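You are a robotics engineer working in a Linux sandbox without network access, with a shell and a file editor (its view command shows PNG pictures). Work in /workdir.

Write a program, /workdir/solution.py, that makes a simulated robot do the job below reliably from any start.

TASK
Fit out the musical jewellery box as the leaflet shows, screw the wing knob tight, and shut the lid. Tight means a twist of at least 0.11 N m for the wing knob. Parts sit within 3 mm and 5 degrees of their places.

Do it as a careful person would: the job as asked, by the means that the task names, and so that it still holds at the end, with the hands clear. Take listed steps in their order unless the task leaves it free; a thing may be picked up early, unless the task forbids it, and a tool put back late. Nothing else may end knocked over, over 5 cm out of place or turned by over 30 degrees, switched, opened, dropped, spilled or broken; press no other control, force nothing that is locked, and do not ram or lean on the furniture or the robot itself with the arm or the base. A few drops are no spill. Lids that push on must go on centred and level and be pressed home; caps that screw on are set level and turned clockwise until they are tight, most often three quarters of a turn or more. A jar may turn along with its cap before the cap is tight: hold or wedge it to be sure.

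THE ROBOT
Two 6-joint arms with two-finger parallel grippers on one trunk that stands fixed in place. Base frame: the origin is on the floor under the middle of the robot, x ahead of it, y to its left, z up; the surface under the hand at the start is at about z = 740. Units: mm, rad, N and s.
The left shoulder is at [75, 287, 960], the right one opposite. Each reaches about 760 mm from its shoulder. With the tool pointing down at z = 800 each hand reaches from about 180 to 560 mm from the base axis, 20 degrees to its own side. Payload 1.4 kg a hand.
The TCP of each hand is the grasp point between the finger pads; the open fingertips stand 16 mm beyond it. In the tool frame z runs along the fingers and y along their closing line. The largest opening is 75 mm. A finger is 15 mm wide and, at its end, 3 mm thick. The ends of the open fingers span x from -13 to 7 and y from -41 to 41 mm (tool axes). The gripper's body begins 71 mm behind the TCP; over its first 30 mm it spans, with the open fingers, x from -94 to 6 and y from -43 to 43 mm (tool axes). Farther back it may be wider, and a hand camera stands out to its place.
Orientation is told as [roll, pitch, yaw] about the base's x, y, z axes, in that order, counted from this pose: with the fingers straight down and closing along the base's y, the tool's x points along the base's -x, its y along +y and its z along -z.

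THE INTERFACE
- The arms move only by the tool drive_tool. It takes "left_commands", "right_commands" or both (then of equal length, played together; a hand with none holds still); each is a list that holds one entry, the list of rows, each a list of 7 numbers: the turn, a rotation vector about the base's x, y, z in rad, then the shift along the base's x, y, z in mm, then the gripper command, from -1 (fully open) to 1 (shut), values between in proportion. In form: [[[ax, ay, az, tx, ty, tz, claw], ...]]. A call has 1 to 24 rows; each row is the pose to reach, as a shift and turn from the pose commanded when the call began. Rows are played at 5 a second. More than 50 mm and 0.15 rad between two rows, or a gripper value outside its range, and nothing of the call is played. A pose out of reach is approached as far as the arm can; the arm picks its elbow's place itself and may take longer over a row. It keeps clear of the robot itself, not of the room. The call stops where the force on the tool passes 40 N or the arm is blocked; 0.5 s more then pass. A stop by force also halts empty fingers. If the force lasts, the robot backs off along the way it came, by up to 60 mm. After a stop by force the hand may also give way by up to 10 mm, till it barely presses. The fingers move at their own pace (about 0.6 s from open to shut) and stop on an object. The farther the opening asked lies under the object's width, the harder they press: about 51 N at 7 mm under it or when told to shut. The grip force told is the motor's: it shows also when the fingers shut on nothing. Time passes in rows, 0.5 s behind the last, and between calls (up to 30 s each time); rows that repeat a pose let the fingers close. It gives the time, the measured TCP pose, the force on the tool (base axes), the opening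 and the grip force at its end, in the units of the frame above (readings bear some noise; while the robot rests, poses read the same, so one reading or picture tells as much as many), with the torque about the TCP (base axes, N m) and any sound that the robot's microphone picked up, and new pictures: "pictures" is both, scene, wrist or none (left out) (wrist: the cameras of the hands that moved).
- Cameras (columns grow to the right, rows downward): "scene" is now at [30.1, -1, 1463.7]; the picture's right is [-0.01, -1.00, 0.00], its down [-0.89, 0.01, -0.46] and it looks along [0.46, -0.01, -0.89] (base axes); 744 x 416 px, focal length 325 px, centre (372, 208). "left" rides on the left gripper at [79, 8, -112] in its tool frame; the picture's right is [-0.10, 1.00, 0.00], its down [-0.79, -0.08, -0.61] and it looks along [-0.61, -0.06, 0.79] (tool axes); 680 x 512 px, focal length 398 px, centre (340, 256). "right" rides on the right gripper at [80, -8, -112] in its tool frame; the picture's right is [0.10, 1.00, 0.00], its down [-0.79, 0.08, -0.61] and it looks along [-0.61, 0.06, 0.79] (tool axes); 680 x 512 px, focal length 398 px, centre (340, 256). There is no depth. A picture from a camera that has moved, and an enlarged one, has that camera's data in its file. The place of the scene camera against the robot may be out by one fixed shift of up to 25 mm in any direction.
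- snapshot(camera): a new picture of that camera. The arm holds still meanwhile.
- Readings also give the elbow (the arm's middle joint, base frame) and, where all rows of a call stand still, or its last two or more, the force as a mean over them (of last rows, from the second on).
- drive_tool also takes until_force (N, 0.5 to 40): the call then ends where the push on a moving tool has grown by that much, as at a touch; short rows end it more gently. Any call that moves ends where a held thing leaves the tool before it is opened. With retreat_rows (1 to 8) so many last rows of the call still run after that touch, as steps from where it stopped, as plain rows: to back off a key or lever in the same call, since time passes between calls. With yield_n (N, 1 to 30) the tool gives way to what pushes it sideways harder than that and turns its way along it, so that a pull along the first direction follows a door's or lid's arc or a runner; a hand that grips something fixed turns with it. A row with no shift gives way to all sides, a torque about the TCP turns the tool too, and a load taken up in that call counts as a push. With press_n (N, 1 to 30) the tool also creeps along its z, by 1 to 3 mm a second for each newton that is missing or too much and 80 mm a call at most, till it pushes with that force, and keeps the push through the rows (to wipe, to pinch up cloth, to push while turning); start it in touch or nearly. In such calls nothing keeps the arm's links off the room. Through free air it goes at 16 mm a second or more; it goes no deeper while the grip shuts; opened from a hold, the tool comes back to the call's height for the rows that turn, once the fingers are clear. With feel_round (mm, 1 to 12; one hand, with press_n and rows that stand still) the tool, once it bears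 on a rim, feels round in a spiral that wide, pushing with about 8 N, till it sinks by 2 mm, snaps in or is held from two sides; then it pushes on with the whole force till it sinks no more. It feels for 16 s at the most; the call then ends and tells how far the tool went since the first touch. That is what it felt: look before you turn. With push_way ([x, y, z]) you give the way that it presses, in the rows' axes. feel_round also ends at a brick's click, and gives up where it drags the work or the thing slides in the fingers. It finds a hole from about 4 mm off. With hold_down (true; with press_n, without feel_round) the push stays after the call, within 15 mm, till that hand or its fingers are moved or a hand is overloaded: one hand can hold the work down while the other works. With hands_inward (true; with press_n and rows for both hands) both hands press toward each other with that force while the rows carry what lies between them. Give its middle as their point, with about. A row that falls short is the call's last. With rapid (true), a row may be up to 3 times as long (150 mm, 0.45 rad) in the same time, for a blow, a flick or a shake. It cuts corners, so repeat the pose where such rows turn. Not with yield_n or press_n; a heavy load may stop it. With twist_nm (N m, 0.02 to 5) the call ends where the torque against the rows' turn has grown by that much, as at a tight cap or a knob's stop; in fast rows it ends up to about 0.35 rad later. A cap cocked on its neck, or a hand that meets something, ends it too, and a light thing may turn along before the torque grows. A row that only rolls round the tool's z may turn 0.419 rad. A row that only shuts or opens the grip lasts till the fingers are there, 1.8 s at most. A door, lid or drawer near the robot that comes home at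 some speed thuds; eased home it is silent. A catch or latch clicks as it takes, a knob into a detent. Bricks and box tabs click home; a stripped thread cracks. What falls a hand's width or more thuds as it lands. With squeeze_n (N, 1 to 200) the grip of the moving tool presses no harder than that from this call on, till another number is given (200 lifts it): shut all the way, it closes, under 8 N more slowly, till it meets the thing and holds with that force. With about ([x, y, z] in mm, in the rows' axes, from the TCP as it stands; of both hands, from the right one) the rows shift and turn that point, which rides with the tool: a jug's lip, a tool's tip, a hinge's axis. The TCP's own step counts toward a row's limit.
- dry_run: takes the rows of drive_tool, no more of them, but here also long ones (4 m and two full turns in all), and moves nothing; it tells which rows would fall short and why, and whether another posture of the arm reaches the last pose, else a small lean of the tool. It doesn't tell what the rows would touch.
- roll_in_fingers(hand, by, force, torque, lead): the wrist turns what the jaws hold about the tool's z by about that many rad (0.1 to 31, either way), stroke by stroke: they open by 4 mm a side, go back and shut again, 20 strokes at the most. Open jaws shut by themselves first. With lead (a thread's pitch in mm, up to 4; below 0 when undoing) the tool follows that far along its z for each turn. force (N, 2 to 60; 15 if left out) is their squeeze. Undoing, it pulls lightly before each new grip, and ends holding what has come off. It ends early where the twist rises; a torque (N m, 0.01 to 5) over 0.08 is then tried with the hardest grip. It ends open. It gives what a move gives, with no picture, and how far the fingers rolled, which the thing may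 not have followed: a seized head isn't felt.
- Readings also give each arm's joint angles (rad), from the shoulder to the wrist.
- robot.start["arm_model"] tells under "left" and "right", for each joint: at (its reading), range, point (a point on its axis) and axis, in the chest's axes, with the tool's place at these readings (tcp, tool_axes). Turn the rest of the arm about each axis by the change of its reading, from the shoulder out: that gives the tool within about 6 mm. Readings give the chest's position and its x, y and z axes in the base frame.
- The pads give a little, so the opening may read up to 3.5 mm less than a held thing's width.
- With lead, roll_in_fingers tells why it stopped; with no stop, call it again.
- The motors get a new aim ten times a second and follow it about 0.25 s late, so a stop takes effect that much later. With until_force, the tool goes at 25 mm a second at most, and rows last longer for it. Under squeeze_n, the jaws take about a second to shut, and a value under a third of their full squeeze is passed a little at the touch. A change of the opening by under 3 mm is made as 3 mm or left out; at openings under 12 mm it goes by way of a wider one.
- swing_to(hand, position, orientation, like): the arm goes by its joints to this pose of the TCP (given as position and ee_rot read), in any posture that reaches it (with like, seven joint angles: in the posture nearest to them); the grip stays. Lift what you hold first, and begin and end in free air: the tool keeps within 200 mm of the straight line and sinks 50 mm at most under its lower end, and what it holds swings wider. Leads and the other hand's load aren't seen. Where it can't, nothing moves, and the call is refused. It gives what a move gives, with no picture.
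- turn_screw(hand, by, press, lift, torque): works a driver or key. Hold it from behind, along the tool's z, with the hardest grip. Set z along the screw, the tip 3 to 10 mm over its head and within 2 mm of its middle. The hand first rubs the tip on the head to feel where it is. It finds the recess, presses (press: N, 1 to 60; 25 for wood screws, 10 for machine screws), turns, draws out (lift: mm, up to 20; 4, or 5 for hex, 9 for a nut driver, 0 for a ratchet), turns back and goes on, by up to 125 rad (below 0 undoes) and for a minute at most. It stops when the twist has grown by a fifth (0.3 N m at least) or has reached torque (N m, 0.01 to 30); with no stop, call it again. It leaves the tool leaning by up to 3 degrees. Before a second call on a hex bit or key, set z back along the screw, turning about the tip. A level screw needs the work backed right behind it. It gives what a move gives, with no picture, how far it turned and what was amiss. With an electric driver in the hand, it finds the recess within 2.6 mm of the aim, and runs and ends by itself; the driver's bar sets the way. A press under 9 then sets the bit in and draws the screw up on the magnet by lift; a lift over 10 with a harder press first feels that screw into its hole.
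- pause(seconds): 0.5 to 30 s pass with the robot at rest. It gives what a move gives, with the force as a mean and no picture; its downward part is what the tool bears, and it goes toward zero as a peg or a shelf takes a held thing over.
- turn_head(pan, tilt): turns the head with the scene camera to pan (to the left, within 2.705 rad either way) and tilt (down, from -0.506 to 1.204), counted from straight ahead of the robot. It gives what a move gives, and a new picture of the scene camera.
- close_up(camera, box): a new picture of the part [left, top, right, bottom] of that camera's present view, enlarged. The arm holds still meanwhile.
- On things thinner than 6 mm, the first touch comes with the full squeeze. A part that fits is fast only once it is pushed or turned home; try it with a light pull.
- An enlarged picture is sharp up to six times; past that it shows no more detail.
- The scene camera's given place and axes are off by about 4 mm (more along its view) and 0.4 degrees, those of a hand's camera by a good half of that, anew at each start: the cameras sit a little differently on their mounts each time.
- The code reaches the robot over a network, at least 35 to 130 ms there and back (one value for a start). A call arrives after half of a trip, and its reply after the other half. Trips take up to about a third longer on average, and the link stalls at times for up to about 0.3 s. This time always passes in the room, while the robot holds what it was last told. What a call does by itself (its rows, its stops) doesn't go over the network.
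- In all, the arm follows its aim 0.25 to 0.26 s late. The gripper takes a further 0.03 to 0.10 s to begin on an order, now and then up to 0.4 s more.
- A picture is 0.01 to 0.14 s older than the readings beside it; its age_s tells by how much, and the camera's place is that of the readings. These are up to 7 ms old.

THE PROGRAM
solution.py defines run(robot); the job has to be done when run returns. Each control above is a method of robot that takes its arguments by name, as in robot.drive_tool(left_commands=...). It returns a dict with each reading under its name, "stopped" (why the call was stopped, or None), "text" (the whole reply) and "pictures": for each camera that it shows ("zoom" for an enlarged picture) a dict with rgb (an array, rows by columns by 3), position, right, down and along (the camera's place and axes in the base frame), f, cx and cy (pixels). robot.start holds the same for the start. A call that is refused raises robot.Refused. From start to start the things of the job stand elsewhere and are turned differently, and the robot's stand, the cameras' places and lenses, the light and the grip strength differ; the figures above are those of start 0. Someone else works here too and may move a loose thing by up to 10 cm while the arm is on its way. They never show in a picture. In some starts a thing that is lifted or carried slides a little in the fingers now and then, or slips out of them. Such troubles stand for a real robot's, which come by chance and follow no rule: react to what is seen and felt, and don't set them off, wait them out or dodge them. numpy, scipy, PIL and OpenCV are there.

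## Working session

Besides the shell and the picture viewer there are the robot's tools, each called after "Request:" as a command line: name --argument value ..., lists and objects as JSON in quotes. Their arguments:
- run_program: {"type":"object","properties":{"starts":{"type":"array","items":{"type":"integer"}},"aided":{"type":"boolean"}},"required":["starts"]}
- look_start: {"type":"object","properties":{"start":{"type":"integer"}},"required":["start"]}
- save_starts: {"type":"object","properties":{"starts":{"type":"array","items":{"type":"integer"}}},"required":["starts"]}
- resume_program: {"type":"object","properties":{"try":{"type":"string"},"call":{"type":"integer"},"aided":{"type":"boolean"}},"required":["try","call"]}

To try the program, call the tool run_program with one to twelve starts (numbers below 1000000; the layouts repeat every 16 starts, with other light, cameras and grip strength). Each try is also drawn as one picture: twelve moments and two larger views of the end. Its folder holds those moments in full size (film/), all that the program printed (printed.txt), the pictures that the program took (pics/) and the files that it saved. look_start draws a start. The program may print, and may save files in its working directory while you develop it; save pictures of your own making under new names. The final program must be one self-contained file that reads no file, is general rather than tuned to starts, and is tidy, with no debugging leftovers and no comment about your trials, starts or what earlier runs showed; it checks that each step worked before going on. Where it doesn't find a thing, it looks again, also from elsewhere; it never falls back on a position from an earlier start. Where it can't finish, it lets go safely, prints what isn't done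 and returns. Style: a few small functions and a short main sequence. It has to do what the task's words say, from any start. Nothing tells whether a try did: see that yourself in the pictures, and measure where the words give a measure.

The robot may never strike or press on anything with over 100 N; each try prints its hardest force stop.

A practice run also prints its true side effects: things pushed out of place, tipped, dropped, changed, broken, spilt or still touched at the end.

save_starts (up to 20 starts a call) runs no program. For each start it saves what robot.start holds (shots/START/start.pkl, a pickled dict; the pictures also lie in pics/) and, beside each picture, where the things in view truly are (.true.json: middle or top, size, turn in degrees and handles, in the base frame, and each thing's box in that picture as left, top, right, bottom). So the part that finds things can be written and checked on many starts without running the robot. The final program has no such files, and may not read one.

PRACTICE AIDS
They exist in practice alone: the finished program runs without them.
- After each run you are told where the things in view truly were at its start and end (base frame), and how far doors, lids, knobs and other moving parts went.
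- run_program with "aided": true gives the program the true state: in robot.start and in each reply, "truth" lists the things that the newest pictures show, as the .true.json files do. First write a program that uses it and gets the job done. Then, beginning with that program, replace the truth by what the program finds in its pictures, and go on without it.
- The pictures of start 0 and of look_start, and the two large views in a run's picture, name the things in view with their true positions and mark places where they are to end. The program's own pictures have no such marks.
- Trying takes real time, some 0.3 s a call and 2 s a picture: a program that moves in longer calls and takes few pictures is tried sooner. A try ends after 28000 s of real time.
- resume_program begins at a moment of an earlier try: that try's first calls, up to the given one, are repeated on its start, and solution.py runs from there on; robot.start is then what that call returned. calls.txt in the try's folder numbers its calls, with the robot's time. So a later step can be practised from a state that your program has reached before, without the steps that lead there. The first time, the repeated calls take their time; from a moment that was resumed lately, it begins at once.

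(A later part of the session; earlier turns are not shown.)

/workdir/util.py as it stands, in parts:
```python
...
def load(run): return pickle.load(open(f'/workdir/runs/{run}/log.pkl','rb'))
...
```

```bash
cd /workdir; ls runs | tail -8; awk '/STEP fit the movement/,0' runs/046_start64/notes.txt | cut -c1-170 | grep -v "^[0-9]* [0-9]*s \(held 0.[6-9]\)" | head -150
```

```text
045_start63
046_start64
046_start65
046_start67
046_start69
046_start72
046_start77
tmp
171 256s STEP fit the movement
171 256s way movement 4.57 [('right', 0, 26, 46, 0), ('right', 0, 26, 42, 0)]
177 277s sight movement 0.56 [-4.3 -2.3 -0.9 -0.6 0.4 0.2]
179 280s sight movement 0.53 [-0.7 0.1 0.1 -0.1 0.3 0.5]
183 284s seize 24.60 26
186 288s held 0.53 [-0.1 -0.3 0.7 0.3 0.2 0.4]
186 288s way movement 4.67 [('right', False, 26, 0, 0), ('right', 0, 26, 42, 0)]
189 297s held 0.54 [-0.1 -0.4 0.8 0.3 0.4 0.5]
195 306s way movement 2.53 [('right', 10, 26, 46, 0), ('right', 10, 26, 42, 0)]
200 315s sight movement 0.57 [-4.9 3.2 -0.5 0.7 -0.5 0.2]
202 317s sight movement 0.55 [-0.2 0.6 0.6 0.1 -0.0 -0.0]
207 323s seize 24.60 26
210 326s held 0.55 [-0.3 0.1 -0.7 0.1 -0.8 0.1]
210 326s way movement 2.03 [('right', False, 26, 0, 0), ('right', 9, 26, 42, 0)]
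213 333s held 0.55 [0.5 0.2 -0.2 -0.1 1.9 0.4]
213 333s sight box 0.60 [-1.8 2.2 1.1 0.0 0.1 -0.2]
216 339s slid 0.48 0.48 [1.2 -0.0 -1.2 0.2 2.4 0.9]
216 339s held 0.48 [0.7 -0.0 -0.6 0.2 1.9 0.5]
216 339s sight box 0.56 [0.8 -1.0 0.5 0.0 -0.0 -0.1]
227 354s peck [4.1 1.7 10.0 0.4 -0.8 -0.0] [-0.8 -1.3 -9.9 -0.5 0.8 0.0] 0.70
228 355s down 0 [-0.5 -0.2 0.4 -0.2 0.5 -0.0]
230 356s held 0.53 [-0.2 0.2 -1.1 0.0 -1.0 1.0]
230 356s sight box 0.53 [-0.1 0.5 0.1 0.1 -0.1 -0.1]
230 356s release [0.3 -0.5 0.7 -0.0 -2.3 -0.5]
235 366s sight box 0.58 [-0.1 -0.2 0.6 -0.0 0.0 0.1]
235 366s inspect movement 0.51 [-1.3 -0.6 2.8 0.3 -1.4 -0.4]
235 366s proud 3.51
236 366s TRUTH music movement [ 1. 29. 23.] 0 {'tilt': 0, 'foot_top_z': [746.0, 781.0]}
236 366s CHECKPOINT 4 236
236 366s STEP fit the cover
236 366s way cover 4.78 [('left', 30, 62, 75, 0), ('left', 30, 62, 75, 3)]
242 382s sight cover 0.87 [-4.3 1.9 -3.8 0.6 0.3 -0.2]
244 384s sight cover 0.85 [-0.2 0.3 -0.1 0.1 0.1 0.1]
249 389s seize 60.90 62
252 392s way cover 4.02 [('left', False, 62, 0, 0), ('left', 30, 62, 75, 4)]
255 399s sight box 0.72 [-1.7 -3.5 3.4 -0.7 -0.0 0.3]
258 405s sight box 0.72 [-0.3 -0.1 0.1 -0.1 -0.0 -0.0]
266 416s peck [2.0 -1.4 8.0 -0.4 -0.3 -0.1] [-1.3 1.8 -6.9 0.7 0.7 -0.0] 1.30
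267 417s down 0 [-0.6 0.1 4.9 -0.0 -0.0 -0.1]
269 418s sight box 0.70 [0.8 0.0 0.7 -0.0 -0.0 0.2]
269 418s release [-0.5 0.3 3.9 0.1 -0.0 0.2]
274 425s sight box 0.73 [-0.2 0.2 0.9 -0.1 -0.0 -0.2]
274 425s inspect cover 0.86 [-2.7 0.3 2.3 -0.1 0.2 -0.1]
274 425s proud 2.42
275 425s TRUTH movement cover [ 0. 28. 31.] 0 {'tilt': 0, 'foot_top_z': [769.0, 774.0]}
275 425s CHECKPOINT 5 275
275 425s STEP screw on the wing knob
275 425s way wing knob 12.16 [('left', 0, 12, 32, 0), ('right', 20, 4, 20, 0)]
279 452s sight wing knob 0.44 [-6.8 -1.0 -4.0 -0.1 -0.1 0.6]
281 454s sight wing knob 0.59 [-0.0 -2.0 -0.6 -0.0 0.0 -0.2]
287 462s seize 0.00 12
287 462s TROUBLE the fingers missed the wing knob
288 462s TRUTH lid [] [([440.0, -55.0, 757.0], -90.0)]
301 471s survey []
305 487s learn left 0.69 [-5.3 -2.0 2.2 0.1 0.2 -0.1]
311 504s learn right 0.56 [-2.1 0.8 -2.4 -0.0 -0.1 0.0]
311 504s way wing knob 12.14 [('left', 10, 12, 32, 0), ('right', 20, 4, 20, 0)]
317 536s sight wing knob 0.66 [-2.1 1.9 -2.5 0.2 -0.2 -0.3]
319 538s sight wing knob 0.59 [0.3 0.1 0.1 0.0 0.0 0.2]
323 543s seize 11.00 12
326 547s held 0.57 [0.7 -0.1 1.1 -0.1 0.5 0.6]
326 547s way wing knob 11.76 [('left', False, 12, 0, 0), ('right', 20, 4, 20, 0)]
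333 578s pass 0.40 [0.7 8.0 -4.1 1.1 1.0 1.1]
335 581s pass 0.36 [-0.8 2.0 0.5 0.1 0.1 0.1]
351 599s seize 3.20 4
355 608s slid 0.45 0.46 [3.7 -0.0 0.3 0.4 0.3 0.1]
355 608s held 0.45 [3.4 -0.0 0.7 0.2 0.1 0.0]
355 608s way wing knob 3.13 [('right', False, 4, 0, 0), ('right', 20, 4, 20, 0)]
358 617s held 0.57 [3.2 0.2 0.9 0.0 -0.2 -0.1]
358 617s sight box 0.62 [0.4 -0.7 0.8 -0.3 0.0 -0.6]
361 622s held 0.56 [3.1 0.2 0.9 0.1 -0.9 -0.2]
361 622s sight box 0.60 [-0.7 -0.3 0.5 -0.0 0.0 0.2]
367 631s peck [2.1 0.7 5.8 0.4 -0.7 -0.1] [-0.6 -0.9 -2.6 -0.2 0.3 -0.1] 3.70
373 639s peck [1.0 0.5 3.7 0.5 -0.6 0.1] [0.2 -0.3 -2.0 0.3 -0.1 -0.0] 3.80
374 639s SPY in [(' knob', [1.0, 38.0], -150.0, [779.0, 805.0])]
376 644s slid 0.47 0.65 [-6.7 0.4 -4.7 -0.6 2.1 -0.8]
376 644s sight box 0.59 [-2.5 -0.4 -0.0 0.4 0.3 0.1]
376 644s thread 110 [1.8 -5.1 7.0 1.1 1.8 -108.8] [-6.1, -3.7, 2.3]
377 644s SPY turned [(' knob', [1.0, 37.0], 100.0, [779.0, 805.0])]
380 654s held 0.51 [-0.4 -0.2 -0.0 0.0 0.3 -0.0]
380 654s sight box 0.55 [1.9 1.6 0.6 -0.1 -0.2 -0.0]
394 674s peck [4.2 0.3 6.4 -0.3 -0.6 -0.1] [5.1 -0.2 4.0 -0.6 -0.6 -0.3] 6.00
408 689s peck [7.7 4.0 3.1 0.3 -0.7 -0.2] [8.4 4.3 -0.5 0.0 -0.5 -0.2] 5.40
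422 705s peck [7.4 3.8 1.4 0.4 -0.8 -0.1] [7.3 3.2 -0.1 0.2 -0.7 -0.2] 4.20
436 720s peck [8.4 5.9 1.6 0.7 -0.8 -0.2] [8.0 5.5 0.0 0.7 -0.7 -0.2] 4.70
450 735s peck [9.1 4.1 1.6 0.6 -1.1 -0.1] [8.8 4.1 0.1 0.5 -1.0 -0.1] 4.50
464 750s peck [5.9 4.9 3.3 1.0 -1.1 -0.1] [5.8 4.6 0.2 0.9 -0.9 -0.1] 4.00
466 752s sight box 0.56 [-0.8 -0.4 0.3 -0.1 -0.0 0.1]
480 770s peck [9.3 3.1 4.1 0.7 -2.0 0.1] [9.3 2.4 -0.4 0.5 -1.8 0.1] 4.90
494 785s peck [7.1 4.6 2.7 1.1 -1.6 -0.0] [7.7 4.1 -0.1 1.0 -1.4 -0.2] 3.80
508 800s peck [5.9 3.1 1.4 1.1 -1.5 -0.2] [5.0 3.4 -0.2 1.0 -1.4 -0.1] 4.90
522 816s peck [9.1 6.1 2.0 1.1 -1.5 -0.0] [9.1 5.6 -0.1 1.0 -1.3 -0.0] 5.40
536 831s peck [8.1 2.9 1.4 0.6 -1.6 -0.1] [8.5 2.1 -0.1 0.5 -1.6 -0.1] 3.70
550 846s peck [6.5 5.8 4.1 1.3 -1.4 0.1] [6.1 6.2 -0.2 1.1 -1.1 0.1] 4.60
552 848s sight box 0.56 [-0.7 0.1 -0.1 -0.0 -0.1 -0.0]
566 866s peck [9.9 1.8 4.7 0.5 -1.9 -0.1] [10.1 0.9 -0.3 0.3 -1.7 -0.2] 5.80
580 881s peck [7.6 4.5 2.2 0.8 -1.4 -0.2] [7.2 4.1 0.1 0.6 -1.3 -0.2] 4.30
594 896s peck [6.5 1.4 1.9 0.4 -1.5 0.0] [6.7 1.1 0.2 0.3 -1.5 -0.1] 4.60
608 912s peck [8.3 6.2 1.4 1.0 -1.3 -0.2] [8.3 6.1 -0.0 1.0 -1.2 -0.2] 4.30
622 927s peck [9.5 4.6 2.5 0.6 -1.7 0.1] [9.5 3.9 0.3 0.5 -1.6 0.1] 5.20
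636 942s peck [4.3 4.9 2.2 1.3 -1.3 0.0] [4.2 4.8 -0.1 1.2 -1.0 0.0] 4.60
636 942s TROUBLE the wing knob does not go in
637 942s TRUTH lid [180.0] [([438.0, -56.0, 757.0], -90.0)]
639 944s slid 0.49 0.55 [8.1 -0.3 2.9 -0.2 -1.6 -0.2]
639 944s held 0.49 [0.1 0.0 -0.0 -0.0 -0.4 0.0]
639 944s way wing knob 3.34 [('right', False, 4, 0, 0), ('right', 20, 4, 20, 0)]
642 949s held 0.59 [0.0 0.0 -0.0 -0.1 -0.5 -0.2]
642 949s sight box 0.55 [0.0 0.3 -0.9 0.1 0.0 -0.1]
645 954s held 0.52 [-0.1 0.1 -0.1 -0.0 -0.2 0.0]
645 954s sight box 0.54 [-0.6 0.1 -0.9 -0.1 0.2 -0.0]
658 972s peck [9.0 5.1 27.0 1.0 -1.6 0.0] [10.5 4.8 23.7 0.7 -1.2 -0.1] 13.00
660 974s sight box 0.53 [0.7 -1.7 1.0 -0.3 0.0 -0.3]
673 992s peck [10.6 7.3 25.3 0.7 -0.9 0.1] [13.6 7.4 21.4 0.5 -0.6 -0.1] 11.90
675 994s slid 0.45 0.56 [9.5 0.1 2.5 -0.4 4.4 0.3]
675 994s held 0.45 [-0.3 -0.0 -0.1 -0.1 0.4 -0.2]
675 994s sight box 0.51 [0.1 -0.2 0.2 0.0 -0.1 0.0]
688 1012s peck [13.7 8.0 24.5 1.5 -2.5 -0.1] [16.3 7.7 11.6 1.0 -1.7 -0.3] 9.30
690 1014s held 0.58 [-0.3 0.0 -0.0 -0.2 -0.5 -0.3]
690 1014s sight box 0.51 [-0.6 0.4 0.2 0.0 0.1 0.0]
703 1033s peck [12.8 5.0 14.3 1.6 -3.4 0.1] [14.8 5.9 12.5 1.5 -3.4 0.1] 7.90
703 1033s TROUBLE the wing knob does not go in
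704 1033s TRUTH lid [180.0] [([438.0, -56.0, 757.0], -90.0)]
706 1035s slid 0.38 0.49 [10.5 0.0 1.5 -0.2 5.1 -0.5]
706 1035s held 0.38 [-0.2 0.0 -0.1 0.0 0.1 -0.0]
724 1055s survey ['wing knob']
728 1080s learn left 0.74 [-1.0 0.6 2.1 -0.1 0.3 -0.1]
734 1096s learn right 0.57 [0.1 0.0 -1.9 0.4 -0.1 -0.3]
746 1106s survey ['wing knob']
750 1132s learn left 0.72 [-0.0 -0.1 -0.1 0.1 0.0 -0.1]
756 1149s learn right 0.57 [-0.3 0.0 -0.2 -0.0 -0.0 0.1]
758 1154s scan right [ 462. -261.] ['wing knob']
761 1179s scan left [547.  96.] ['wing knob']
764 1194s scan right [ 445. -236.] []
764 1194s way wing knob inf None
764 1194s way wing knob inf None
764 1194s way wing knob inf None
764 1194s TROUBLE no hand can move the wing knob
765 1194s TRUTH lid [180.0] [([438.0, -56.0, 757.0], -90.0)]
777 1215s survey ['wing knob']
781 1241s learn left 0.73 [-0.1 0.2 0.0 -0.0 -0.0 -0.0]
787 1258s learn right 0.57 [0.1 0.2 0.2 0.1 0.0 -0.0]
799 1268s survey ['wing knob']
803 1294s learn left 0.74 [0.5 0.2 0.1 0.0 -0.0 0.1]
809 1310s learn right 0.57 [0.3 -0.4 -0.0 -0.0 -0.0 -0.1]
811 1316s scan right [ 448. -252.] ['wing knob']
813 1332s scan right [ 606. -220.] ['wing knob']
816 1344s scan left [250. 260.] ['wing knob']
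819 1368s scan right [ 250. -260.] ['wing knob']
821 1384s scan right [ 439. -296.] ['wing knob']
824 1403s scan left [250. 340.] ['wing knob']
```

View /workdir/runs/046_start64/film.png

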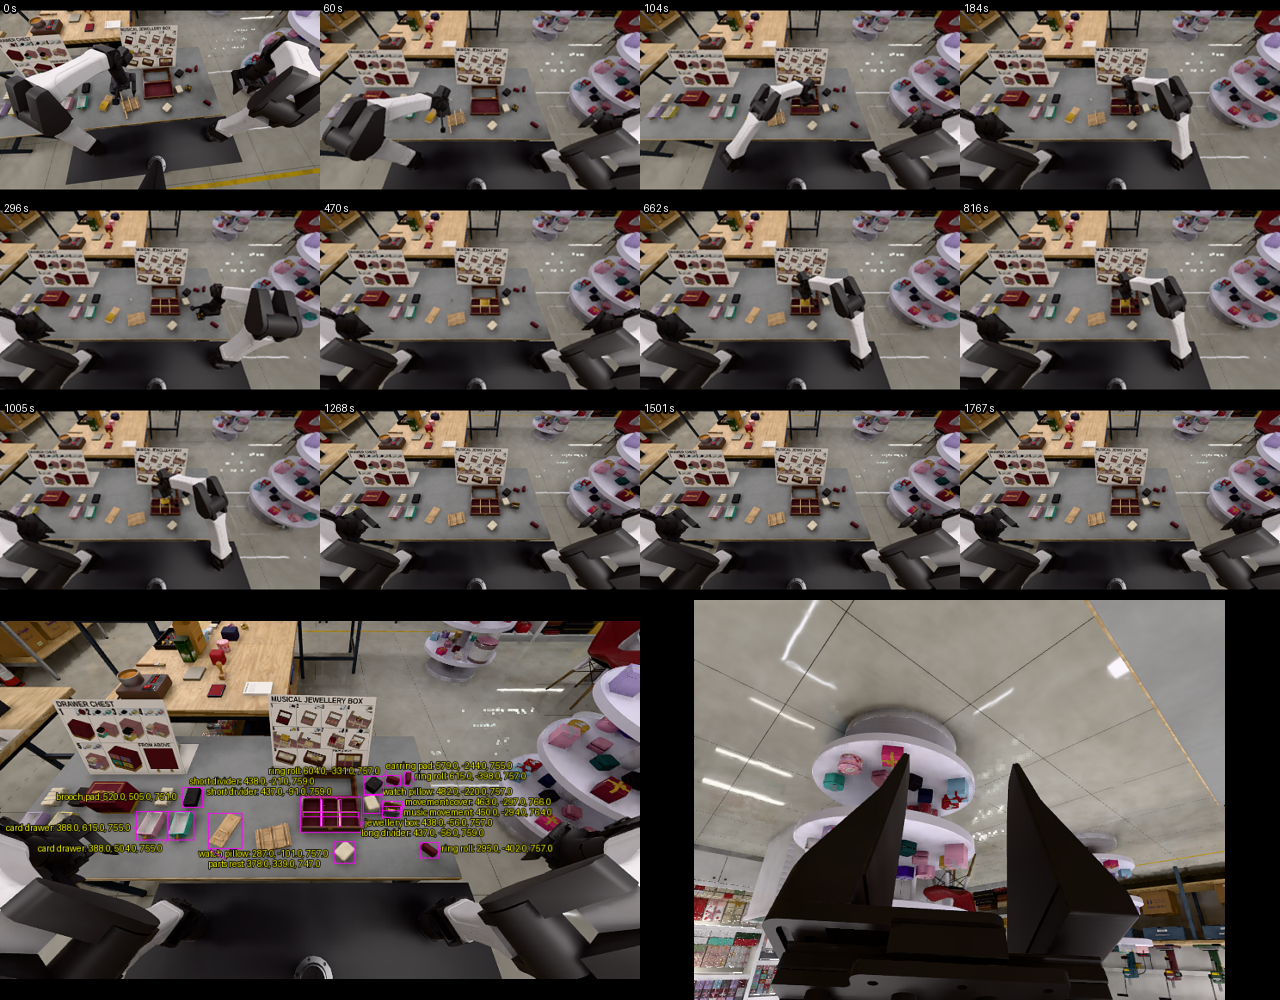

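```bash
cd /workdir; echo 77; awk '/STEP fit the cover/,0' runs/046_start77/notes.txt | cut -c1-150 | head -48; echo 65; awk '/STEP fit the ring roll/,0' runs/046_start65/notes.txt | cut -c1-150 | grep -v "sight ring\|seize\|CHECK" | head -100
```

```text
77
195 306s STEP fit the cover
195 306s way cover 3.46 [('left', 10, 62, 75, 0), ('left', 10, 62, 75, 3)]
201 324s sight cover 0.71 [-0.8 2.0 -2.6 0.5 0.2 -0.4]
203 326s sight cover 0.77 [-0.4 -0.0 -0.3 0.0 0.0 -0.2]
208 332s seize 61.50 62
211 335s held 0.79 [1.7 -0.2 0.5 0.1 0.5 -0.3]
211 335s way cover 3.29 [('left', False, 62, 0, 0), ('left', 9, 62, 75, 3)]
214 342s held 0.76 [1.8 -0.2 0.1 -0.1 0.1 -0.6]
214 342s sight box 0.71 [11.9 -2.2 3.8 -0.6 0.1 0.1]
217 350s held 0.81 [2.0 -0.0 -0.2 -0.0 0.5 -0.6]
217 350s sight box 0.70 [-0.2 0.1 -0.0 0.1 -0.0 0.1]
230 366s peck [0.8 -2.0 12.2 -0.9 -0.3 0.2] [0.2 -1.7 9.9 -0.2 -0.4 -0.1] 7.10
243 379s peck [1.8 -2.8 12.0 -0.6 -0.4 0.1] [1.6 -2.3 9.8 -0.2 -0.3 -0.1] 7.90
256 393s peck [0.6 -2.8 12.4 -0.7 -0.2 0.1] [-0.2 -2.4 9.9 -0.3 -0.3 -0.1] 7.50
259 397s peck [1.2 -3.2 12.0 -1.0 -0.3 0.0] [1.1 -3.4 9.9 -0.5 -0.4 -0.1] 7.20
263 402s peck [1.5 -3.5 12.3 -0.5 -0.0 0.1] [1.7 -4.9 10.0 -0.5 -0.0 0.0] 6.30
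265 402s held 0.83 [1.9 -0.2 -0.0 0.2 0.2 -0.4]
265 402s sight box 0.66 [-0.4 -0.9 1.0 -0.1 0.0 -0.2]
269 410s peck [1.2 -3.3 11.2 -0.4 -0.2 0.1] [2.2 -4.0 8.8 -0.0 -0.2 0.0] 6.30
274 416s peck [1.5 -3.2 11.0 -0.2 -0.3 0.1] [2.0 -2.9 8.9 0.2 -0.4 0.1] 6.20
285 427s peck [1.5 -3.5 11.0 -0.3 -0.2 0.2] [1.4 -4.7 9.0 -0.3 -0.3 0.1] 5.10
286 429s peck [1.4 -2.5 9.0 -0.3 -0.3 0.1] [1.4 -2.8 9.1 -0.3 -0.3 0.1] 5.80
293 437s peck [1.7 -3.6 11.0 -0.0 -0.2 0.1] [1.4 -3.9 9.1 0.1 -0.3 0.0] 6.00
295 438s held 0.82 [1.9 -0.2 -0.0 0.2 -0.1 -0.4]
295 438s sight box 0.66 [1.2 -0.1 0.0 0.0 0.1 0.2]
303 449s peck [0.9 -3.3 10.9 -0.7 -0.4 0.0] [1.4 -4.2 8.8 -0.7 -0.6 0.1] 6.40
309 455s peck [1.4 -3.4 10.8 -0.5 -0.4 0.2] [1.6 -4.0 8.5 -0.5 -0.4 0.1] 6.30
320 467s peck [1.2 -3.9 11.3 -0.9 -0.3 -0.0] [0.7 -4.0 9.0 -0.8 -0.2 0.1] 6.10
324 472s peck [1.0 -3.1 10.9 -0.7 -0.5 -0.0] [0.1 -2.7 8.7 -0.5 -0.4 -0.1] 6.10
334 483s peck [1.5 -3.4 10.8 -0.6 -0.3 0.2] [1.6 -3.8 8.6 -0.6 -0.3 0.2] 5.60
336 484s held 0.82 [1.9 -0.1 -0.1 0.1 0.4 -0.5]
336 484s sight box 0.65 [-1.6 -1.3 -0.4 0.1 -0.1 -0.3]
345 496s peck [1.4 -3.8 11.1 -0.9 -0.3 -0.0] [1.9 -3.5 8.8 -0.7 -0.4 0.0] 5.10
358 510s peck [0.3 -2.9 10.7 -0.8 -0.2 -0.1] [0.4 -2.4 8.5 -0.5 -0.2 -0.0] 5.10
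364 517s peck [1.8 -3.7 11.6 -0.8 -0.5 0.1] [2.2 -3.0 9.4 -0.7 -0.4 0.2] 5.80
370 524s peck [1.8 -3.1 11.9 -1.3 -0.7 0.0] [1.8 -1.9 9.1 -1.0 -0.6 0.1] 6.20
377 532s peck [1.5 -3.3 10.8 -0.5 -0.2 0.2] [1.4 -3.7 8.5 -0.5 -0.2 0.2] 6.30
377 532s TROUBLE the cover does not go in
378 532s TRUTH lid [180.0] [([302.0, -146.0, 757.0], -90.0)]
380 534s held 0.70 [2.0 -0.0 -0.2 -0.1 0.6 -0.6]
392 544s survey []
396 559s learn right 0.62 [-10.0 2.4 0.6 -0.0 -0.1 -0.0]
396 559s way cover 5.18 [('left', False, 62, 0, 0), ('left', 9, 62, 75, 4)]
402 579s held 0.77 [1.8 -0.1 0.1 -0.0 0.6 -0.6]
402 579s sight box 0.68 [0.7 -0.4 -0.5 0.0 -0.0 0.1]
405 584s held 0.82 [1.8 -0.1 0.1 -0.0 0.3 -0.5]
405 584s sight box 0.67 [-0.6 -0.4 0.1 -0.0 -0.0 0.1]
408 591s peck [0.6 -2.3 7.2 -0.5 -0.0 -0.2] [-0.7 0.1 -1.1 0.3 0.4 -0.2] 4.00
65
635 989s STEP fit the ring roll
635 989s way ring roll 4.16 [('right', 0, 53, 73, 0), ('right', 0, 53, 69, 10)]
656 1019s held 0.83 [-0.3 0.3 0.0 -0.1 0.9 0.1]
656 1019s way ring roll 3.92 [('right', False, 53, 0, 0), ('right', 1, 53, 69, 10)]
659 1030s held 0.70 [0.3 0.1 -0.5 0.1 0.0 0.4]
659 1030s sight box 0.55 [0.0 -0.2 0.6 -0.1 0.5 -0.1]
662 1037s held 0.65 [0.4 0.1 -0.6 -0.0 0.1 0.3]
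662 1037s sight box 0.54 [-0.0 -0.1 0.4 -0.1 0.1 0.1]
668 1047s peck [3.8 3.4 10.6 0.6 -0.6 -0.1] [-3.7 -3.4 -9.5 -1.6 1.7 0.1] 1.40
669 1049s down 0 [-0.6 -1.3 10.0 -0.1 0.2 -0.3]
671 1050s held 0.72 [0.7 0.3 -1.5 0.1 -0.5 0.4]
671 1050s sight box 0.53 [-0.2 0.4 0.3 -0.2 -0.1 -0.1]
671 1050s release [0.3 -1.9 10.9 0.8 0.1 -0.3]
676 1059s sight box 0.59 [-1.3 -0.5 0.2 -0.0 0.1 0.8]
676 1059s inspect ring roll 0.74 [0.5 -0.4 0.6 0.7 -0.3 -0.3]
676 1059s proud 0.83
677 1059s TRUTH ring roll [-90.5 -28.6  23. ] -1 {'tilt': 0, 'foot_top_z': [746.0, 779.0]}
677 1059s STEP fit the ring roll
677 1059s way ring roll 4.10 [('right', 0, 53, 73, 0), ('right', 0, 53, 69, 10)]
691 1087s held 0.86 [-0.0 0.2 0.3 -0.1 -0.2 0.3]
691 1087s way ring roll 3.86 [('right', False, 53, 0, 0), ('right', 0, 53, 69, 10)]
694 1101s held 0.55 [0.5 0.1 0.2 0.1 -0.4 0.2]
694 1101s sight box 0.57 [-0.7 -0.8 -1.6 -0.5 0.6 -0.3]
697 1106s held 0.56 [0.5 0.1 -0.6 0.1 -0.8 -0.0]
697 1106s sight box 0.58 [-0.0 0.2 0.1 -0.2 -0.0 -0.1]
702 1114s peck [5.2 4.5 13.2 1.5 -1.9 0.2] [-3.4 -1.7 -10.0 -0.6 0.7 0.1] 1.40
703 1116s down 0 [-0.9 1.3 8.1 0.3 -0.1 0.3]
705 1116s held 0.54 [-0.0 0.2 -0.2 0.0 -0.0 0.4]
705 1116s sight box 0.58 [-0.1 0.2 0.2 0.1 -0.1 0.1]
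705 1116s release [-1.1 2.2 7.3 -0.5 0.1 -0.3]
710 1124s sight box 0.61 [-2.2 -0.1 0.6 0.1 0.1 0.8]
710 1124s inspect ring roll 0.77 [0.7 -0.3 0.6 0.2 0.3 0.2]
710 1124s proud 0.76
711 1124s TRUTH ring roll [-47.5 -28.8  22. ] 0 {'tilt': 0, 'foot_top_z': [746.0, 779.0]}
711 1124s STEP fit the ring roll
711 1124s way ring roll 4.11 [('right', 0, 53, 73, 0), ('right', 0, 53, 69, 10)]
726 1157s held 0.85 [-0.4 0.2 -1.2 -0.0 -0.9 0.3]
726 1157s way ring roll 4.53 [('right', False, 53, 0, 0), ('right', 1, 53, 69, 11)]
730 1175s held 0.61 [-0.1 0.1 -0.9 0.1 0.3 0.2]
730 1175s sight box 0.57 [-2.4 -5.8 -0.2 -0.1 0.6 -0.1]
733 1180s held 0.66 [0.3 0.0 -1.4 0.1 0.3 0.1]
733 1180s sight box 0.58 [-0.3 0.5 -0.0 0.0 0.1 0.1]
737 1187s peck [4.0 3.7 10.6 1.0 -1.0 0.1] [-1.7 -0.4 -10.2 -0.5 0.9 0.2] 1.30
738 1188s down 0 [-0.4 -0.0 8.7 -0.0 0.1 -0.0]
740 1189s slid 0.27 0.54 [-1.8 -0.4 -12.4 -0.1 12.9 -0.1]
740 1189s held 0.54 [0.0 0.0 0.0 0.0 0.0 0.0]
740 1189s sight box 0.55 [-0.6 0.8 0.1 0.0 0.1 -0.0]
740 1189s release [0.3 1.8 19.4 -12.5 0.4 0.3]
740 1189s TROUBLE the ring roll has caught on its way in
741 1189s TRUTH lid [180.0] [([390.0, -142.0, 757.0], -91.0)]
743 1195s slid 0.28 0.62 [3.9 -0.0 8.1 0.1 -12.6 0.3]
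743 1195s held 0.62 [0.0 0.0 0.0 0.0 0.0 0.0]
743 1195s way ring roll 6.77 [('right', False, 53, 0, 0), ('right', 0, 53, 69, 14)]
746 1209s held 0.65 [-0.6 0.3 0.1 0.1 -1.2 0.2]
746 1209s sight box 0.59 [-0.8 0.3 -0.1 -0.0 0.1 0.2]
749 1214s held 0.70 [-0.3 0.4 0.2 0.3 -0.2 0.1]
749 1214s sight box 0.58 [0.2 0.5 -0.2 0.0 0.1 -0.0]
753 1221s peck [3.4 2.9 9.9 0.6 -0.7 -0.0] [1.1 0.4 -0.8 -0.4 0.3 -0.1] 6.10
758 1227s peck [3.4 2.5 8.9 0.7 -0.7 0.0] [-4.4 -3.9 -10.2 -1.4 1.6 0.1] 1.90
759 1228s down 0 [-3.2 -2.3 12.1 -0.6 0.9 -0.0]
761 1229s slid 0.43 0.54 [-0.1 0.5 -3.0 0.3 2.6 0.3]
761 1229s held 0.43 [-0.4 0.5 -0.4 0.2 0.5 0.2]
761 1229s sight box 0.55 [0.3 -1.2 0.8 -0.2 0.1 -0.0]
761 1229s release [-4.3 -1.1 12.3 -1.2 1.0 -0.1]
766 1240s sight box 0.62 [-2.0 1.3 -0.1 0.2 -0.1 0.5]
766 1240s inspect ring roll 0.75 [-0.6 -0.4 0.1 0.2 -0.2 0.1]
766 1240s proud 0.22
767 1240s TRUTH ring roll [-68. -30.  23.] -1 {'tilt': 0, 'foot_top_z': [746.0, 779.0]}
767 1240s STEP fit the earring pad
767 1240s way earring pad 4.28 [('right', 0, 62, 75, 0), ('right', 0, 62, 75, 10)]
771 1256s sight earring pad 0.76 [-11.5 5.5 -2.7 -0.6 -0.3 0.4]
773 1258s sight earring pad 0.74 [-0.3 -0.6 0.2 -0.2 0.0 0.0]
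785 1272s held 0.71 [2.7 0.3 0.0 -0.5 0.0 0.6]
785 1272s way earring pad 3.27 [('right', False, 62, 0, 0), ('right', 0, 62, 75, 9)]
788 1287s held 0.67 [2.8 0.2 0.1 -0.1 0.1 0.4]
788 1287s sight box 0.62 [-2.4 -2.1 0.1 0.0 1.1 -0.1]
791 1293s held 0.65 [2.8 0.1 -0.1 -0.1 -0.1 0.4]
791 1293s sight box 0.63 [-0.0 -0.3 0.0 -0.1 -0.1 -0.0]
798 1304s peck [7.2 2.2 12.6 0.7 -2.4 -0.1] [0.4 0.2 -10.0 -0.1 0.2 -0.0] 2.50
799 1306s down 0 [1.2 0.7 9.0 0.0 -0.3 -0.0]
801 1306s held 0.53 [3.1 0.2 -0.0 0.3 4.7 0.2]
801 1306s sight box 0.58 [-0.4 0.5 0.2 0.2 0.0 -0.0]
801 1306s release [1.5 0.1 8.9 -0.6 4.5 0.2]
806 1315s sight box 0.64 [-0.4 -1.4 0.4 -0.1 0.1 0.4]
806 1315s inspect earring pad 0.73 [-0.4 0.2 -0.3 0.4 -0.5 0.4]
806 1315s proud 0.14
807 1315s TRUTH earring pad [ 69. -31.  21.] 0 {'tilt': 0, 'foot_top_z': [746.0, 776.0]}
807 1315s STEP fit the pillow
807 1315s way pillow 4.49 [('right', 0, 62, 75, 0), ('right', 0, 62, 75, 10)]
811 1333s sight pillow 0.79 [-14.5 -0.1 1.6 -0.2 0.0 0.3]
813 1335s sight pillow 0.76 [-0.5 -1.4 0.1 -0.0 0.0 0.1]
826 1349s held 0.73 [2.3 0.1 1.1 0.2 0.2 0.1]
826 1349s way pillow 3.73 [('right', False, 62, 0, 0), ('right', 0, 62, 75, 9)]
829 1363s held 0.82 [2.7 0.1 0.5 -0.1 -0.4 0.2]
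829 1363s sight box 0.64 [0.5 0.3 -1.7 0.3 0.1 -0.2]
832 1368s held 0.83 [2.6 0.1 0.4 -0.2 -0.9 0.3]
832 1368s sight box 0.58 [-0.4 0.6 0.2 0.1 0.0 -0.0]
839 1378s peck [2.8 1.2 7.2 0.6 -1.2 0.0] [-3.9 -3.4 -9.2 -0.6 0.9 -0.1] 0.90
840 1380s down 0 [0.4 0.4 9.6 0.1 -0.3 -0.1]
842 1381s held 0.81 [2.5 0.0 0.4 -0.0 -0.8 0.1]
```

```bash
cd /workdir; cat > dev/tt.py <<'E'
"""python3 dev/tt.py RUN a b name... : true places (box frame) whenever they change, with the moving hand"""
import sys,pickle,numpy as np
run,a,b=sys.argv[1],int(sys.argv[2]),int(sys.argv[3]); names=sys.argv[4:]
L=pickle.load(open(f'/workdir/runs/{run}/log.pkl','rb')); last=None; B=None
for i,l in enumerate(L[:b],1):
    r=l['r']; t=r.get('truth')
    if not t: continue
    t=t['things'] if isinstance(t,dict) else t
    for x in t:
        if x['name']=='jewellery box': B=x
    if i<a or B is None: continue
    c,s=np.cos(np.radians(B['yaw'])),np.sin(np.radians(B['yaw'])); out=[]
    for x in t:
        if any(n in x['name'] for n in names):
            d=np.array(x['centre'])-[*B['centre'][:2],740]
            if x['name']=='jewellery box': out.append(('box',x['centre'],x['yaw']))
            elif 'lid' in x['name']: out.append(('lid',x.get('now')))
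            else: out.append((x['name'].split()[-1][:5],[round(c*d[0]+s*d[1]),round(-s*d[0]+c*d[1]),round(d[2])],round((x['yaw']-B['yaw']+180)%360-180),x.get('tilt')))
    key=np.array([v for o in out for v in np.ravel(o[1])],float)
    if last is None or len(key)!=len(last) or (len(key) and abs(key-last).max()>1.5):
        side='left' if 'left_commands' in l['kw'] else 'right'
        print(i,l['name'][:5],side[0],r.get(side+'_position'),r.get(side+'_finger_gap'),r.get(side+'_contact_force'),*[' '.join(map(str,o)) +';' for o in out]); last=key
E
python3 dev/tt.py 046_start77 120 260 "short" cover | cut -c1-220| head -40; grep -n "STEP\|inspect\|release\|TRUTH\|hemmed\|way" runs/046_start77/notes.txt | head -32 | cut -c1-170
```

```text
120 drive r [271.5, -106.8, 810.5] 3.9 [-0.7, 0.6, 1.2] divid [-33, 0, 54] 89 1; divid [35, 2, 33] 89 14; cover [-393, 23, 16] 94 0;
122 drive r [272.6, -104.6, 810.2] 3.9 [-0.9, -0.8, -1.0] divid [-36, 1, 53] 90 1; divid [35, 2, 33] 89 14; cover [-393, 23, 16] 94 0;
124 drive r [275.5, -102.0, 809.7] 3.9 [-1.4, -0.1, -0.2] divid [-38, 4, 53] 90 2; divid [35, 2, 33] 89 14; cover [-393, 23, 16] 94 0;
128 drive r [277.7, -101.8, 809.8] 3.9 [0.0, 0.1, 0.3] divid [-39, 7, 53] 90 2; divid [35, 2, 33] 89 14; cover [-393, 23, 16] 94 0;
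129 drive r [276.8, -102.6, 809.7] 3.9 [-1.0, 0.1, 0.0] divid [-38, 5, 53] 90 2; divid [35, 2, 33] 89 14; cover [-393, 23, 16] 94 0;
130 drive r [272.2, -105.5, 796.1] 3.9 [-2.3, -0.8, 5.2] divid [-35, 2, 42] 90 5; divid [35, 2, 33] 89 14; cover [-393, 23, 16] 94 0;
131 drive r [271.4, -104.4, 783.3] 4.0 [-0.3, 0.1, 12.1] divid [-35, 2, 33] 90 14; divid [35, 2, 33] 89 14; cover [-393, 23, 16] 94 0;
209 drive l [313.7, 239.5, 780.0] 61.5 [-0.5, -0.5, -2.4] divid [-36, 2, 33] 90 14; divid [35, 2, 33] 89 14; cover [-393, 23, 25] 94 0;
210 drive l [313.2, 240.2, 839.6] 61.5 [-0.6, -0.4, -2.0] divid [-36, 2, 33] 90 14; divid [35, 2, 33] 89 14; cover [-393, 22, 85] 94 0;
212 drive l [303.5, -153.4, 859.0] 61.5 [-3.3, 5.7, -0.7] divid [-36, 2, 33] 90 14; divid [35, 2, 33] 89 14; cover [-3, 17, 99] 0 1;
213 drive l [305.7, -152.2, 834.6] 61.5 [0.7, -1.0, 1.3] divid [-36, 2, 33] 90 14; divid [35, 2, 33] 89 14; cover [-3, 17, 75] -1 1;
215 drive l [316.7, -154.3, 830.3] 61.5 [-3.0, 5.7, -1.0] divid [-36, 2, 33] 90 14; divid [35, 2, 33] 89 14; cover [-1, 27, 70] -1 1;
216 drive l [316.2, -154.7, 815.9] 61.5 [-0.2, -1.0, 1.9] divid [-36, 2, 33] 90 14; divid [35, 2, 33] 89 14; cover [-1, 27, 56] -1 0;
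222 drive l [317.8, -155.3, 815.0] 61.5 [-0.5, 1.3, 1.0] divid [-35, 2, 33] 90 14; divid [35, 2, 33] 89 14; cover [1, 29, 55] -1 0;
232 drive l [318.3, -157.5, 815.2] 61.5 [-0.6, 2.3, 1.3] divid [-35, 2, 33] 89 15; divid [35, 2, 33] 89 14; cover [3, 30, 55] -1 0;
2:0 0s STEP fit the long divider
6:25 54s way long divider 1.52 [('right', 0, 5.1, 25.1, 0), ('right', 0, 5.1, 21.1, 0)]
11:39 76s way long divider 0.81 [('right', False, 5.1, 0, 0), ('right', 0, 5.1, 21.1, 0)]
20:53 96s release [-0.1 -1.2 0.6 -0.4 0.5 -0.2]
22:58 103s inspect long divider 0.80 [-0.6 -0.6 -0.6 -0.0 2.3 -0.1]
24:59 103s TRUTH long divider [ 0.  0. 19.] -1 {'tilt': 0, 'foot_top_z': [746.0, 772.0]}
26:59 103s STEP fit the short divider
27:59 103s way short divider 1.05 [('right', 0, 5.1, 25.1, 0), ('right', 0, 5.1, 21.1, 0)]
32:72 123s way short divider 0.81 [('right', False, 5.1, 0, 0), ('right', 0, 5.1, 21.1, 0)]
43:96 155s release [-0.7 0.1 9.6 -0.0 -2.5 0.7]
45:101 162s inspect short divider 0.77 [0.7 0.5 1.7 1.5 0.4 0.3]
47:102 162s TRUTH short divider [35.   2.4 33. ] -1 {'tilt': 14, 'foot_top_z': [746.0, 800.0]}
49:102 162s STEP fit the short divider
50:102 162s way short divider 1.08 [('right', 0, 5.1, 25.1, 0), ('right', 0, 5.1, 21.1, 0)]
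55:115 181s way short divider 0.81 [('right', False, 5.1, 0, 0), ('right', 1, 5.1, 21.1, 0)]
65:134 206s release [-2.1 0.8 9.3 0.3 -1.4 1.4]
67:139 214s inspect short divider 0.76 [0.1 1.3 1.2 1.6 -0.0 0.8]
69:140 214s TRUTH short divider [-36.    1.6  33. ] 0 {'tilt': 14, 'foot_top_z': [746.0, 800.0]}
71:140 214s STEP fit the movement
72:140 214s way movement 3.40 [('right', 0, 26, 46, 0), ('right', 0, 26, 42, 0)]
77:154 238s way movement 3.19 [('right', False, 26, 0, 0), ('right', 1, 26, 42, 0)]
79:162 255s way movement 1.04 [('right', 0, 26, 46, 0), ('right', 0, 26, 42, 0)]
84:176 275s way movement 0.82 [('right', False, 26, 0, 0), ('right', 1, 26, 42, 0)]
93:189 298s release [-1.2 -0.5 1.1 -0.3 -0.1 0.1]
95:194 306s inspect movement 0.68 [-0.9 -0.4 0.6 -0.2 -0.2 0.1]
97:195 306s TRUTH music movement [ 0.5 29.  23. ] 0 {'tilt': 0, 'foot_top_z': [746.0, 781.0]}
99:195 306s STEP fit the cover
100:195 306s way cover 3.46 [('left', 10, 62, 75, 0), ('left', 10, 62, 75, 3)]
105:211 335s way cover 3.29 [('left', False, 62, 0, 0), ('left', 9, 62, 75, 3)]
137:378 532s TRUTH lid [180.0] [([302.0, -146.0, 757.0], -90.0)]
141:396 559s way cover 5.18 [('left', False, 62, 0, 0), ('left', 9, 62, 75, 4)]
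173:578 783s TRUTH lid [180.0] [([301.0, -148.0, 757.0], -89.0)]
```

```bash
cd /workdir; python3 dev/tt.py 046_start65 800 900 "short" roll "jewellery box" | cut -c1-300| head -30; awk '$1>=842' runs/046_start65/notes.txt | cut -c1-150 | head -60
```

```text
800 drive r [362.0, -214.2, 789.4] 48.0 [-0.1, 0.1, 0.1] box [388.0, -141.0, 757.0] -90.0; divid [-34, 1, 33] 90 14; divid [35, 0, 19] 89 0; roll [-90, -28, 23] 0 0; roll [-47, -29, 23] -180 0; roll [-68, -30, 23] 179 0; lid 180.0;
803 drive r [362.5, -211.7, 789.7] 74.9 [0.7, 0.3, 0.3] box [388.0, -143.0, 757.0] -90.0; divid [-35, 0, 33] 90 14; divid [35, 0, 19] 90 0; roll [-91, -29, 23] 0 0; roll [-48, -30, 23] -180 0; roll [-69, -31, 23] -180 0; lid 180.0;
844 drive r [425.2, -75.2, 793.6] 74.5 [-0.8, 0.9, -0.4] box [388.0, -146.0, 757.0] -90.0; divid [-34, 1, 33] 88 16; divid [35, 0, 19] 90 0; roll [-92, -28, 22] -1 0; roll [-50, -29, 22] 179 0; roll [-71, -30, 22] 179 0; lid 180.0;
867 drive r [247.7, -394.4, 845.0] 44.5 [-0.3, -0.2, -2.1] box [388.0, -146.0, 757.0] -90.0; divid [-34, 1, 33] 88 16; divid [35, 0, 19] 90 0; roll [-92, -28, 22] -1 0; roll [-50, -29, 22] 179 0; roll [-71, -30, 22] 179 0;
869 drive r [419.1, -215.7, 856.2] 44.5 [-4.7, -1.3, 0.0] box [388.0, -146.0, 757.0] -90.0; divid [-34, 1, 33] 88 16; divid [35, 0, 19] 90 0; roll [-92, -28, 22] -1 0; roll [-50, -29, 22] 179 0; roll [-71, -30, 22] 179 0; lid 180.0;
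887 drive r [418.8, -219.2, 791.3] 74.9 [-1.5, 0.1, 0.0] box [388.0, -147.0, 757.0] -90.0; divid [-36, 1, 33] 92 15; divid [35, 0, 19] 90 0; roll [-92, -28, 22] -1 0; roll [-50, -29, 22] 179 0; roll [-71, -30, 22] 179 0; lid 180.0;
892 drive r [183.8, -495.8, 972.2] 74.9 [1.3, -1.8, 0.9] box [388.0, -147.0, 757.0] -90.0; divid [-36, 1, 33] 92 15; divid [35, 0, 19] 90 0; roll [-92, -28, 22] -1 0; roll [-50, -29, 22] 179 0; roll [-71, -30, 22] 179 0;
896 drive r [560.5, -256.8, 838.6] 22.2 [-6.7, -0.5, -0.2] box [388.0, -147.0, 757.0] -90.0; divid [-36, 1, 33] 92 15; divid [35, 0, 19] 90 0; roll [-92, -28, 22] -1 0; roll [-50, -29, 22] 179 0; roll [-71, -30, 22] 179 0; lid 180.0;
842 1381s held 0.81 [2.5 0.0 0.4 -0.0 -0.8 0.1]
842 1381s sight box 0.54 [-0.2 2.3 -1.1 -0.1 -0.4 0.1]
842 1381s release [1.2 -2.3 10.6 -0.0 0.2 -0.0]
847 1391s sight box 0.60 [0.4 -4.6 1.3 -0.1 0.3 -0.4]
847 1391s inspect pillow 0.90 [0.5 1.0 2.2 -0.2 -0.2 -0.1]
847 1391s proud 2.36
848 1391s TRUTH watch pillow [-71.  31.  23.] 0 {'tilt': 0, 'foot_top_z': [746.0, 781.0]}
848 1391s CHECKPOINT 11 848
848 1391s STEP fit the pillow
848 1391s way pillow 4.12 [('right', 0, 62, 75, 0), ('right', 0, 62, 75, 10)]
852 1408s sight pillow 0.78 [-15.8 -1.3 1.8 -0.2 0.1 0.1]
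854 1409s sight pillow 0.76 [-0.8 -1.2 0.0 -0.0 0.1 0.1]
865 1421s seize 44.50 62
868 1425s held 0.74 [1.2 0.1 0.9 0.2 0.4 -0.0]
868 1425s way pillow 3.34 [('right', False, 62, 0, 0), ('right', 0, 62, 75, 9)]
871 1437s held 0.78 [1.6 -0.1 0.6 -0.1 0.2 -0.1]
871 1437s sight box 0.63 [-0.8 -1.8 -2.9 0.3 0.1 0.2]
874 1444s held 0.83 [1.6 -0.0 0.5 -0.1 -0.1 0.0]
874 1444s sight box 0.60 [0.5 -0.4 0.1 0.0 -0.0 -0.1]
882 1456s peck [5.5 1.5 11.0 0.3 -1.7 0.0] [-5.0 -0.6 -10.1 -0.3 1.4 0.0] 1.20
883 1457s down 0 [1.1 -0.2 9.2 -0.0 -0.3 -0.1]
885 1458s held 0.80 [1.2 0.0 0.1 -0.1 -1.0 0.0]
885 1458s sight box 0.62 [-1.3 0.6 0.4 -0.0 -0.1 -0.1]
885 1458s release [3.1 -0.7 9.1 0.0 -1.1 0.0]
890 1466s sight box 0.64 [-0.5 -1.0 0.9 -0.2 0.3 0.2]
890 1466s inspect pillow 0.90 [2.1 -1.1 1.6 0.1 0.2 -0.2]
890 1466s proud 1.74
891 1466s TRUTH watch pillow [71. 32. 23.] -1 {'tilt': 0, 'foot_top_z': [746.0, 781.0]}
891 1466s CHECKPOINT 12 891
891 1466s STEP shut the lid
894 1475s head lid 0.69 180.00 [16.8 -1.5 -0.0 0.1 0.1 -0.1]
894 1475s lid plan [ 404. -153.] 8.19 (126, 'right')
898 1506s sight box 0.68 [-13.4 0.2 -1.5 0.3 -0.4 -0.1]
900 1509s sight box 0.64 [1.1 1.2 -0.2 0.1 -0.0 0.1]
904 1515s lid grip 6.60 41.50
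906 1520s TRUTH lid [128.6] [([387.0, -147.0, 757.0], -91.0)]
908 1521s head lid 0.70 129.00 [12.3 -1.8 -0.9 -0.0 -0.1 -0.3]
913 1540s lid 0.62 129.00 [-1.4 1.8 -0.0 -0.3 -1.7 -0.0]
917 1547s TRUTH lid [128.2] [([388.0, -147.0, 757.0], -91.0)]
934 1574s lid 0.49 46.00 [4.6 1.0 3.3 -0.0 0.4 -0.0]
935 1574s TRUTH lid [48.9] [([387.0, -147.0, 757.0], -90.0)]
954 1597s TRUTH lid [14.0] [([387.0, -147.0, 757.0], -90.0)]
956 1599s TRUTH lid [13.4] [([387.0, -147.0, 757.0], -90.0)]
958 1601s TRUTH lid [15.6] [([388.0, -148.0, 757.0], -90.0)]
958 1604s STOPPED stopped in row 8 (left hand): the force on the tool passed its limit at 40 N (the readings are from after the stop); the commanded p
959 1604s TROUBLE a move was cut short: stopped in row 8 (left hand): the force on the tool passed its limit at 40 N (the readings are from after the 
960 1604s TRUTH lid [131.8] [([492.0, -185.0, 757.0], -152.0)]
966 1616s head lid 0.13 180.00 [22.6 -38.2 0.1 -0.0 0.0 4.0]
966 1616s TROUBLE the lid is not to be seen
967 1616s TRUTH lid [] [([492.0, -186.0, 757.0], -152.0)]
969 1624s head lid 0.13 180.00 [21.2 -38.7 0.1 -0.0 -0.0 0.4]
969 1624s TROUBLE the lid is not to be seen
970 1624s TRUTH lid [] [([492.0, -186.0, 757.0], -152.0)]
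972 1632s head lid 0.15 180.00 [24.9 -30.9 -0.0 0.0 0.0 -2.1]
972 1632s TROUBLE the lid is not to be seen
973 1632s TRUTH lid [] [([492.0, -186.0, 757.0], -152.0)]
975 1641s head lid 0.15 180.00 [24.8 -30.8 0.1 0.0 0.0 -2.1]
975 1641s TROUBLE the lid is not to be seen
976 1641s TRUTH lid [] [([492.0, -186.0, 757.0], -152.0)]
978 1651s head lid 0.15 180.00 [25.0 -31.1 -0.1 -0.0 0.0 -2.1]
```

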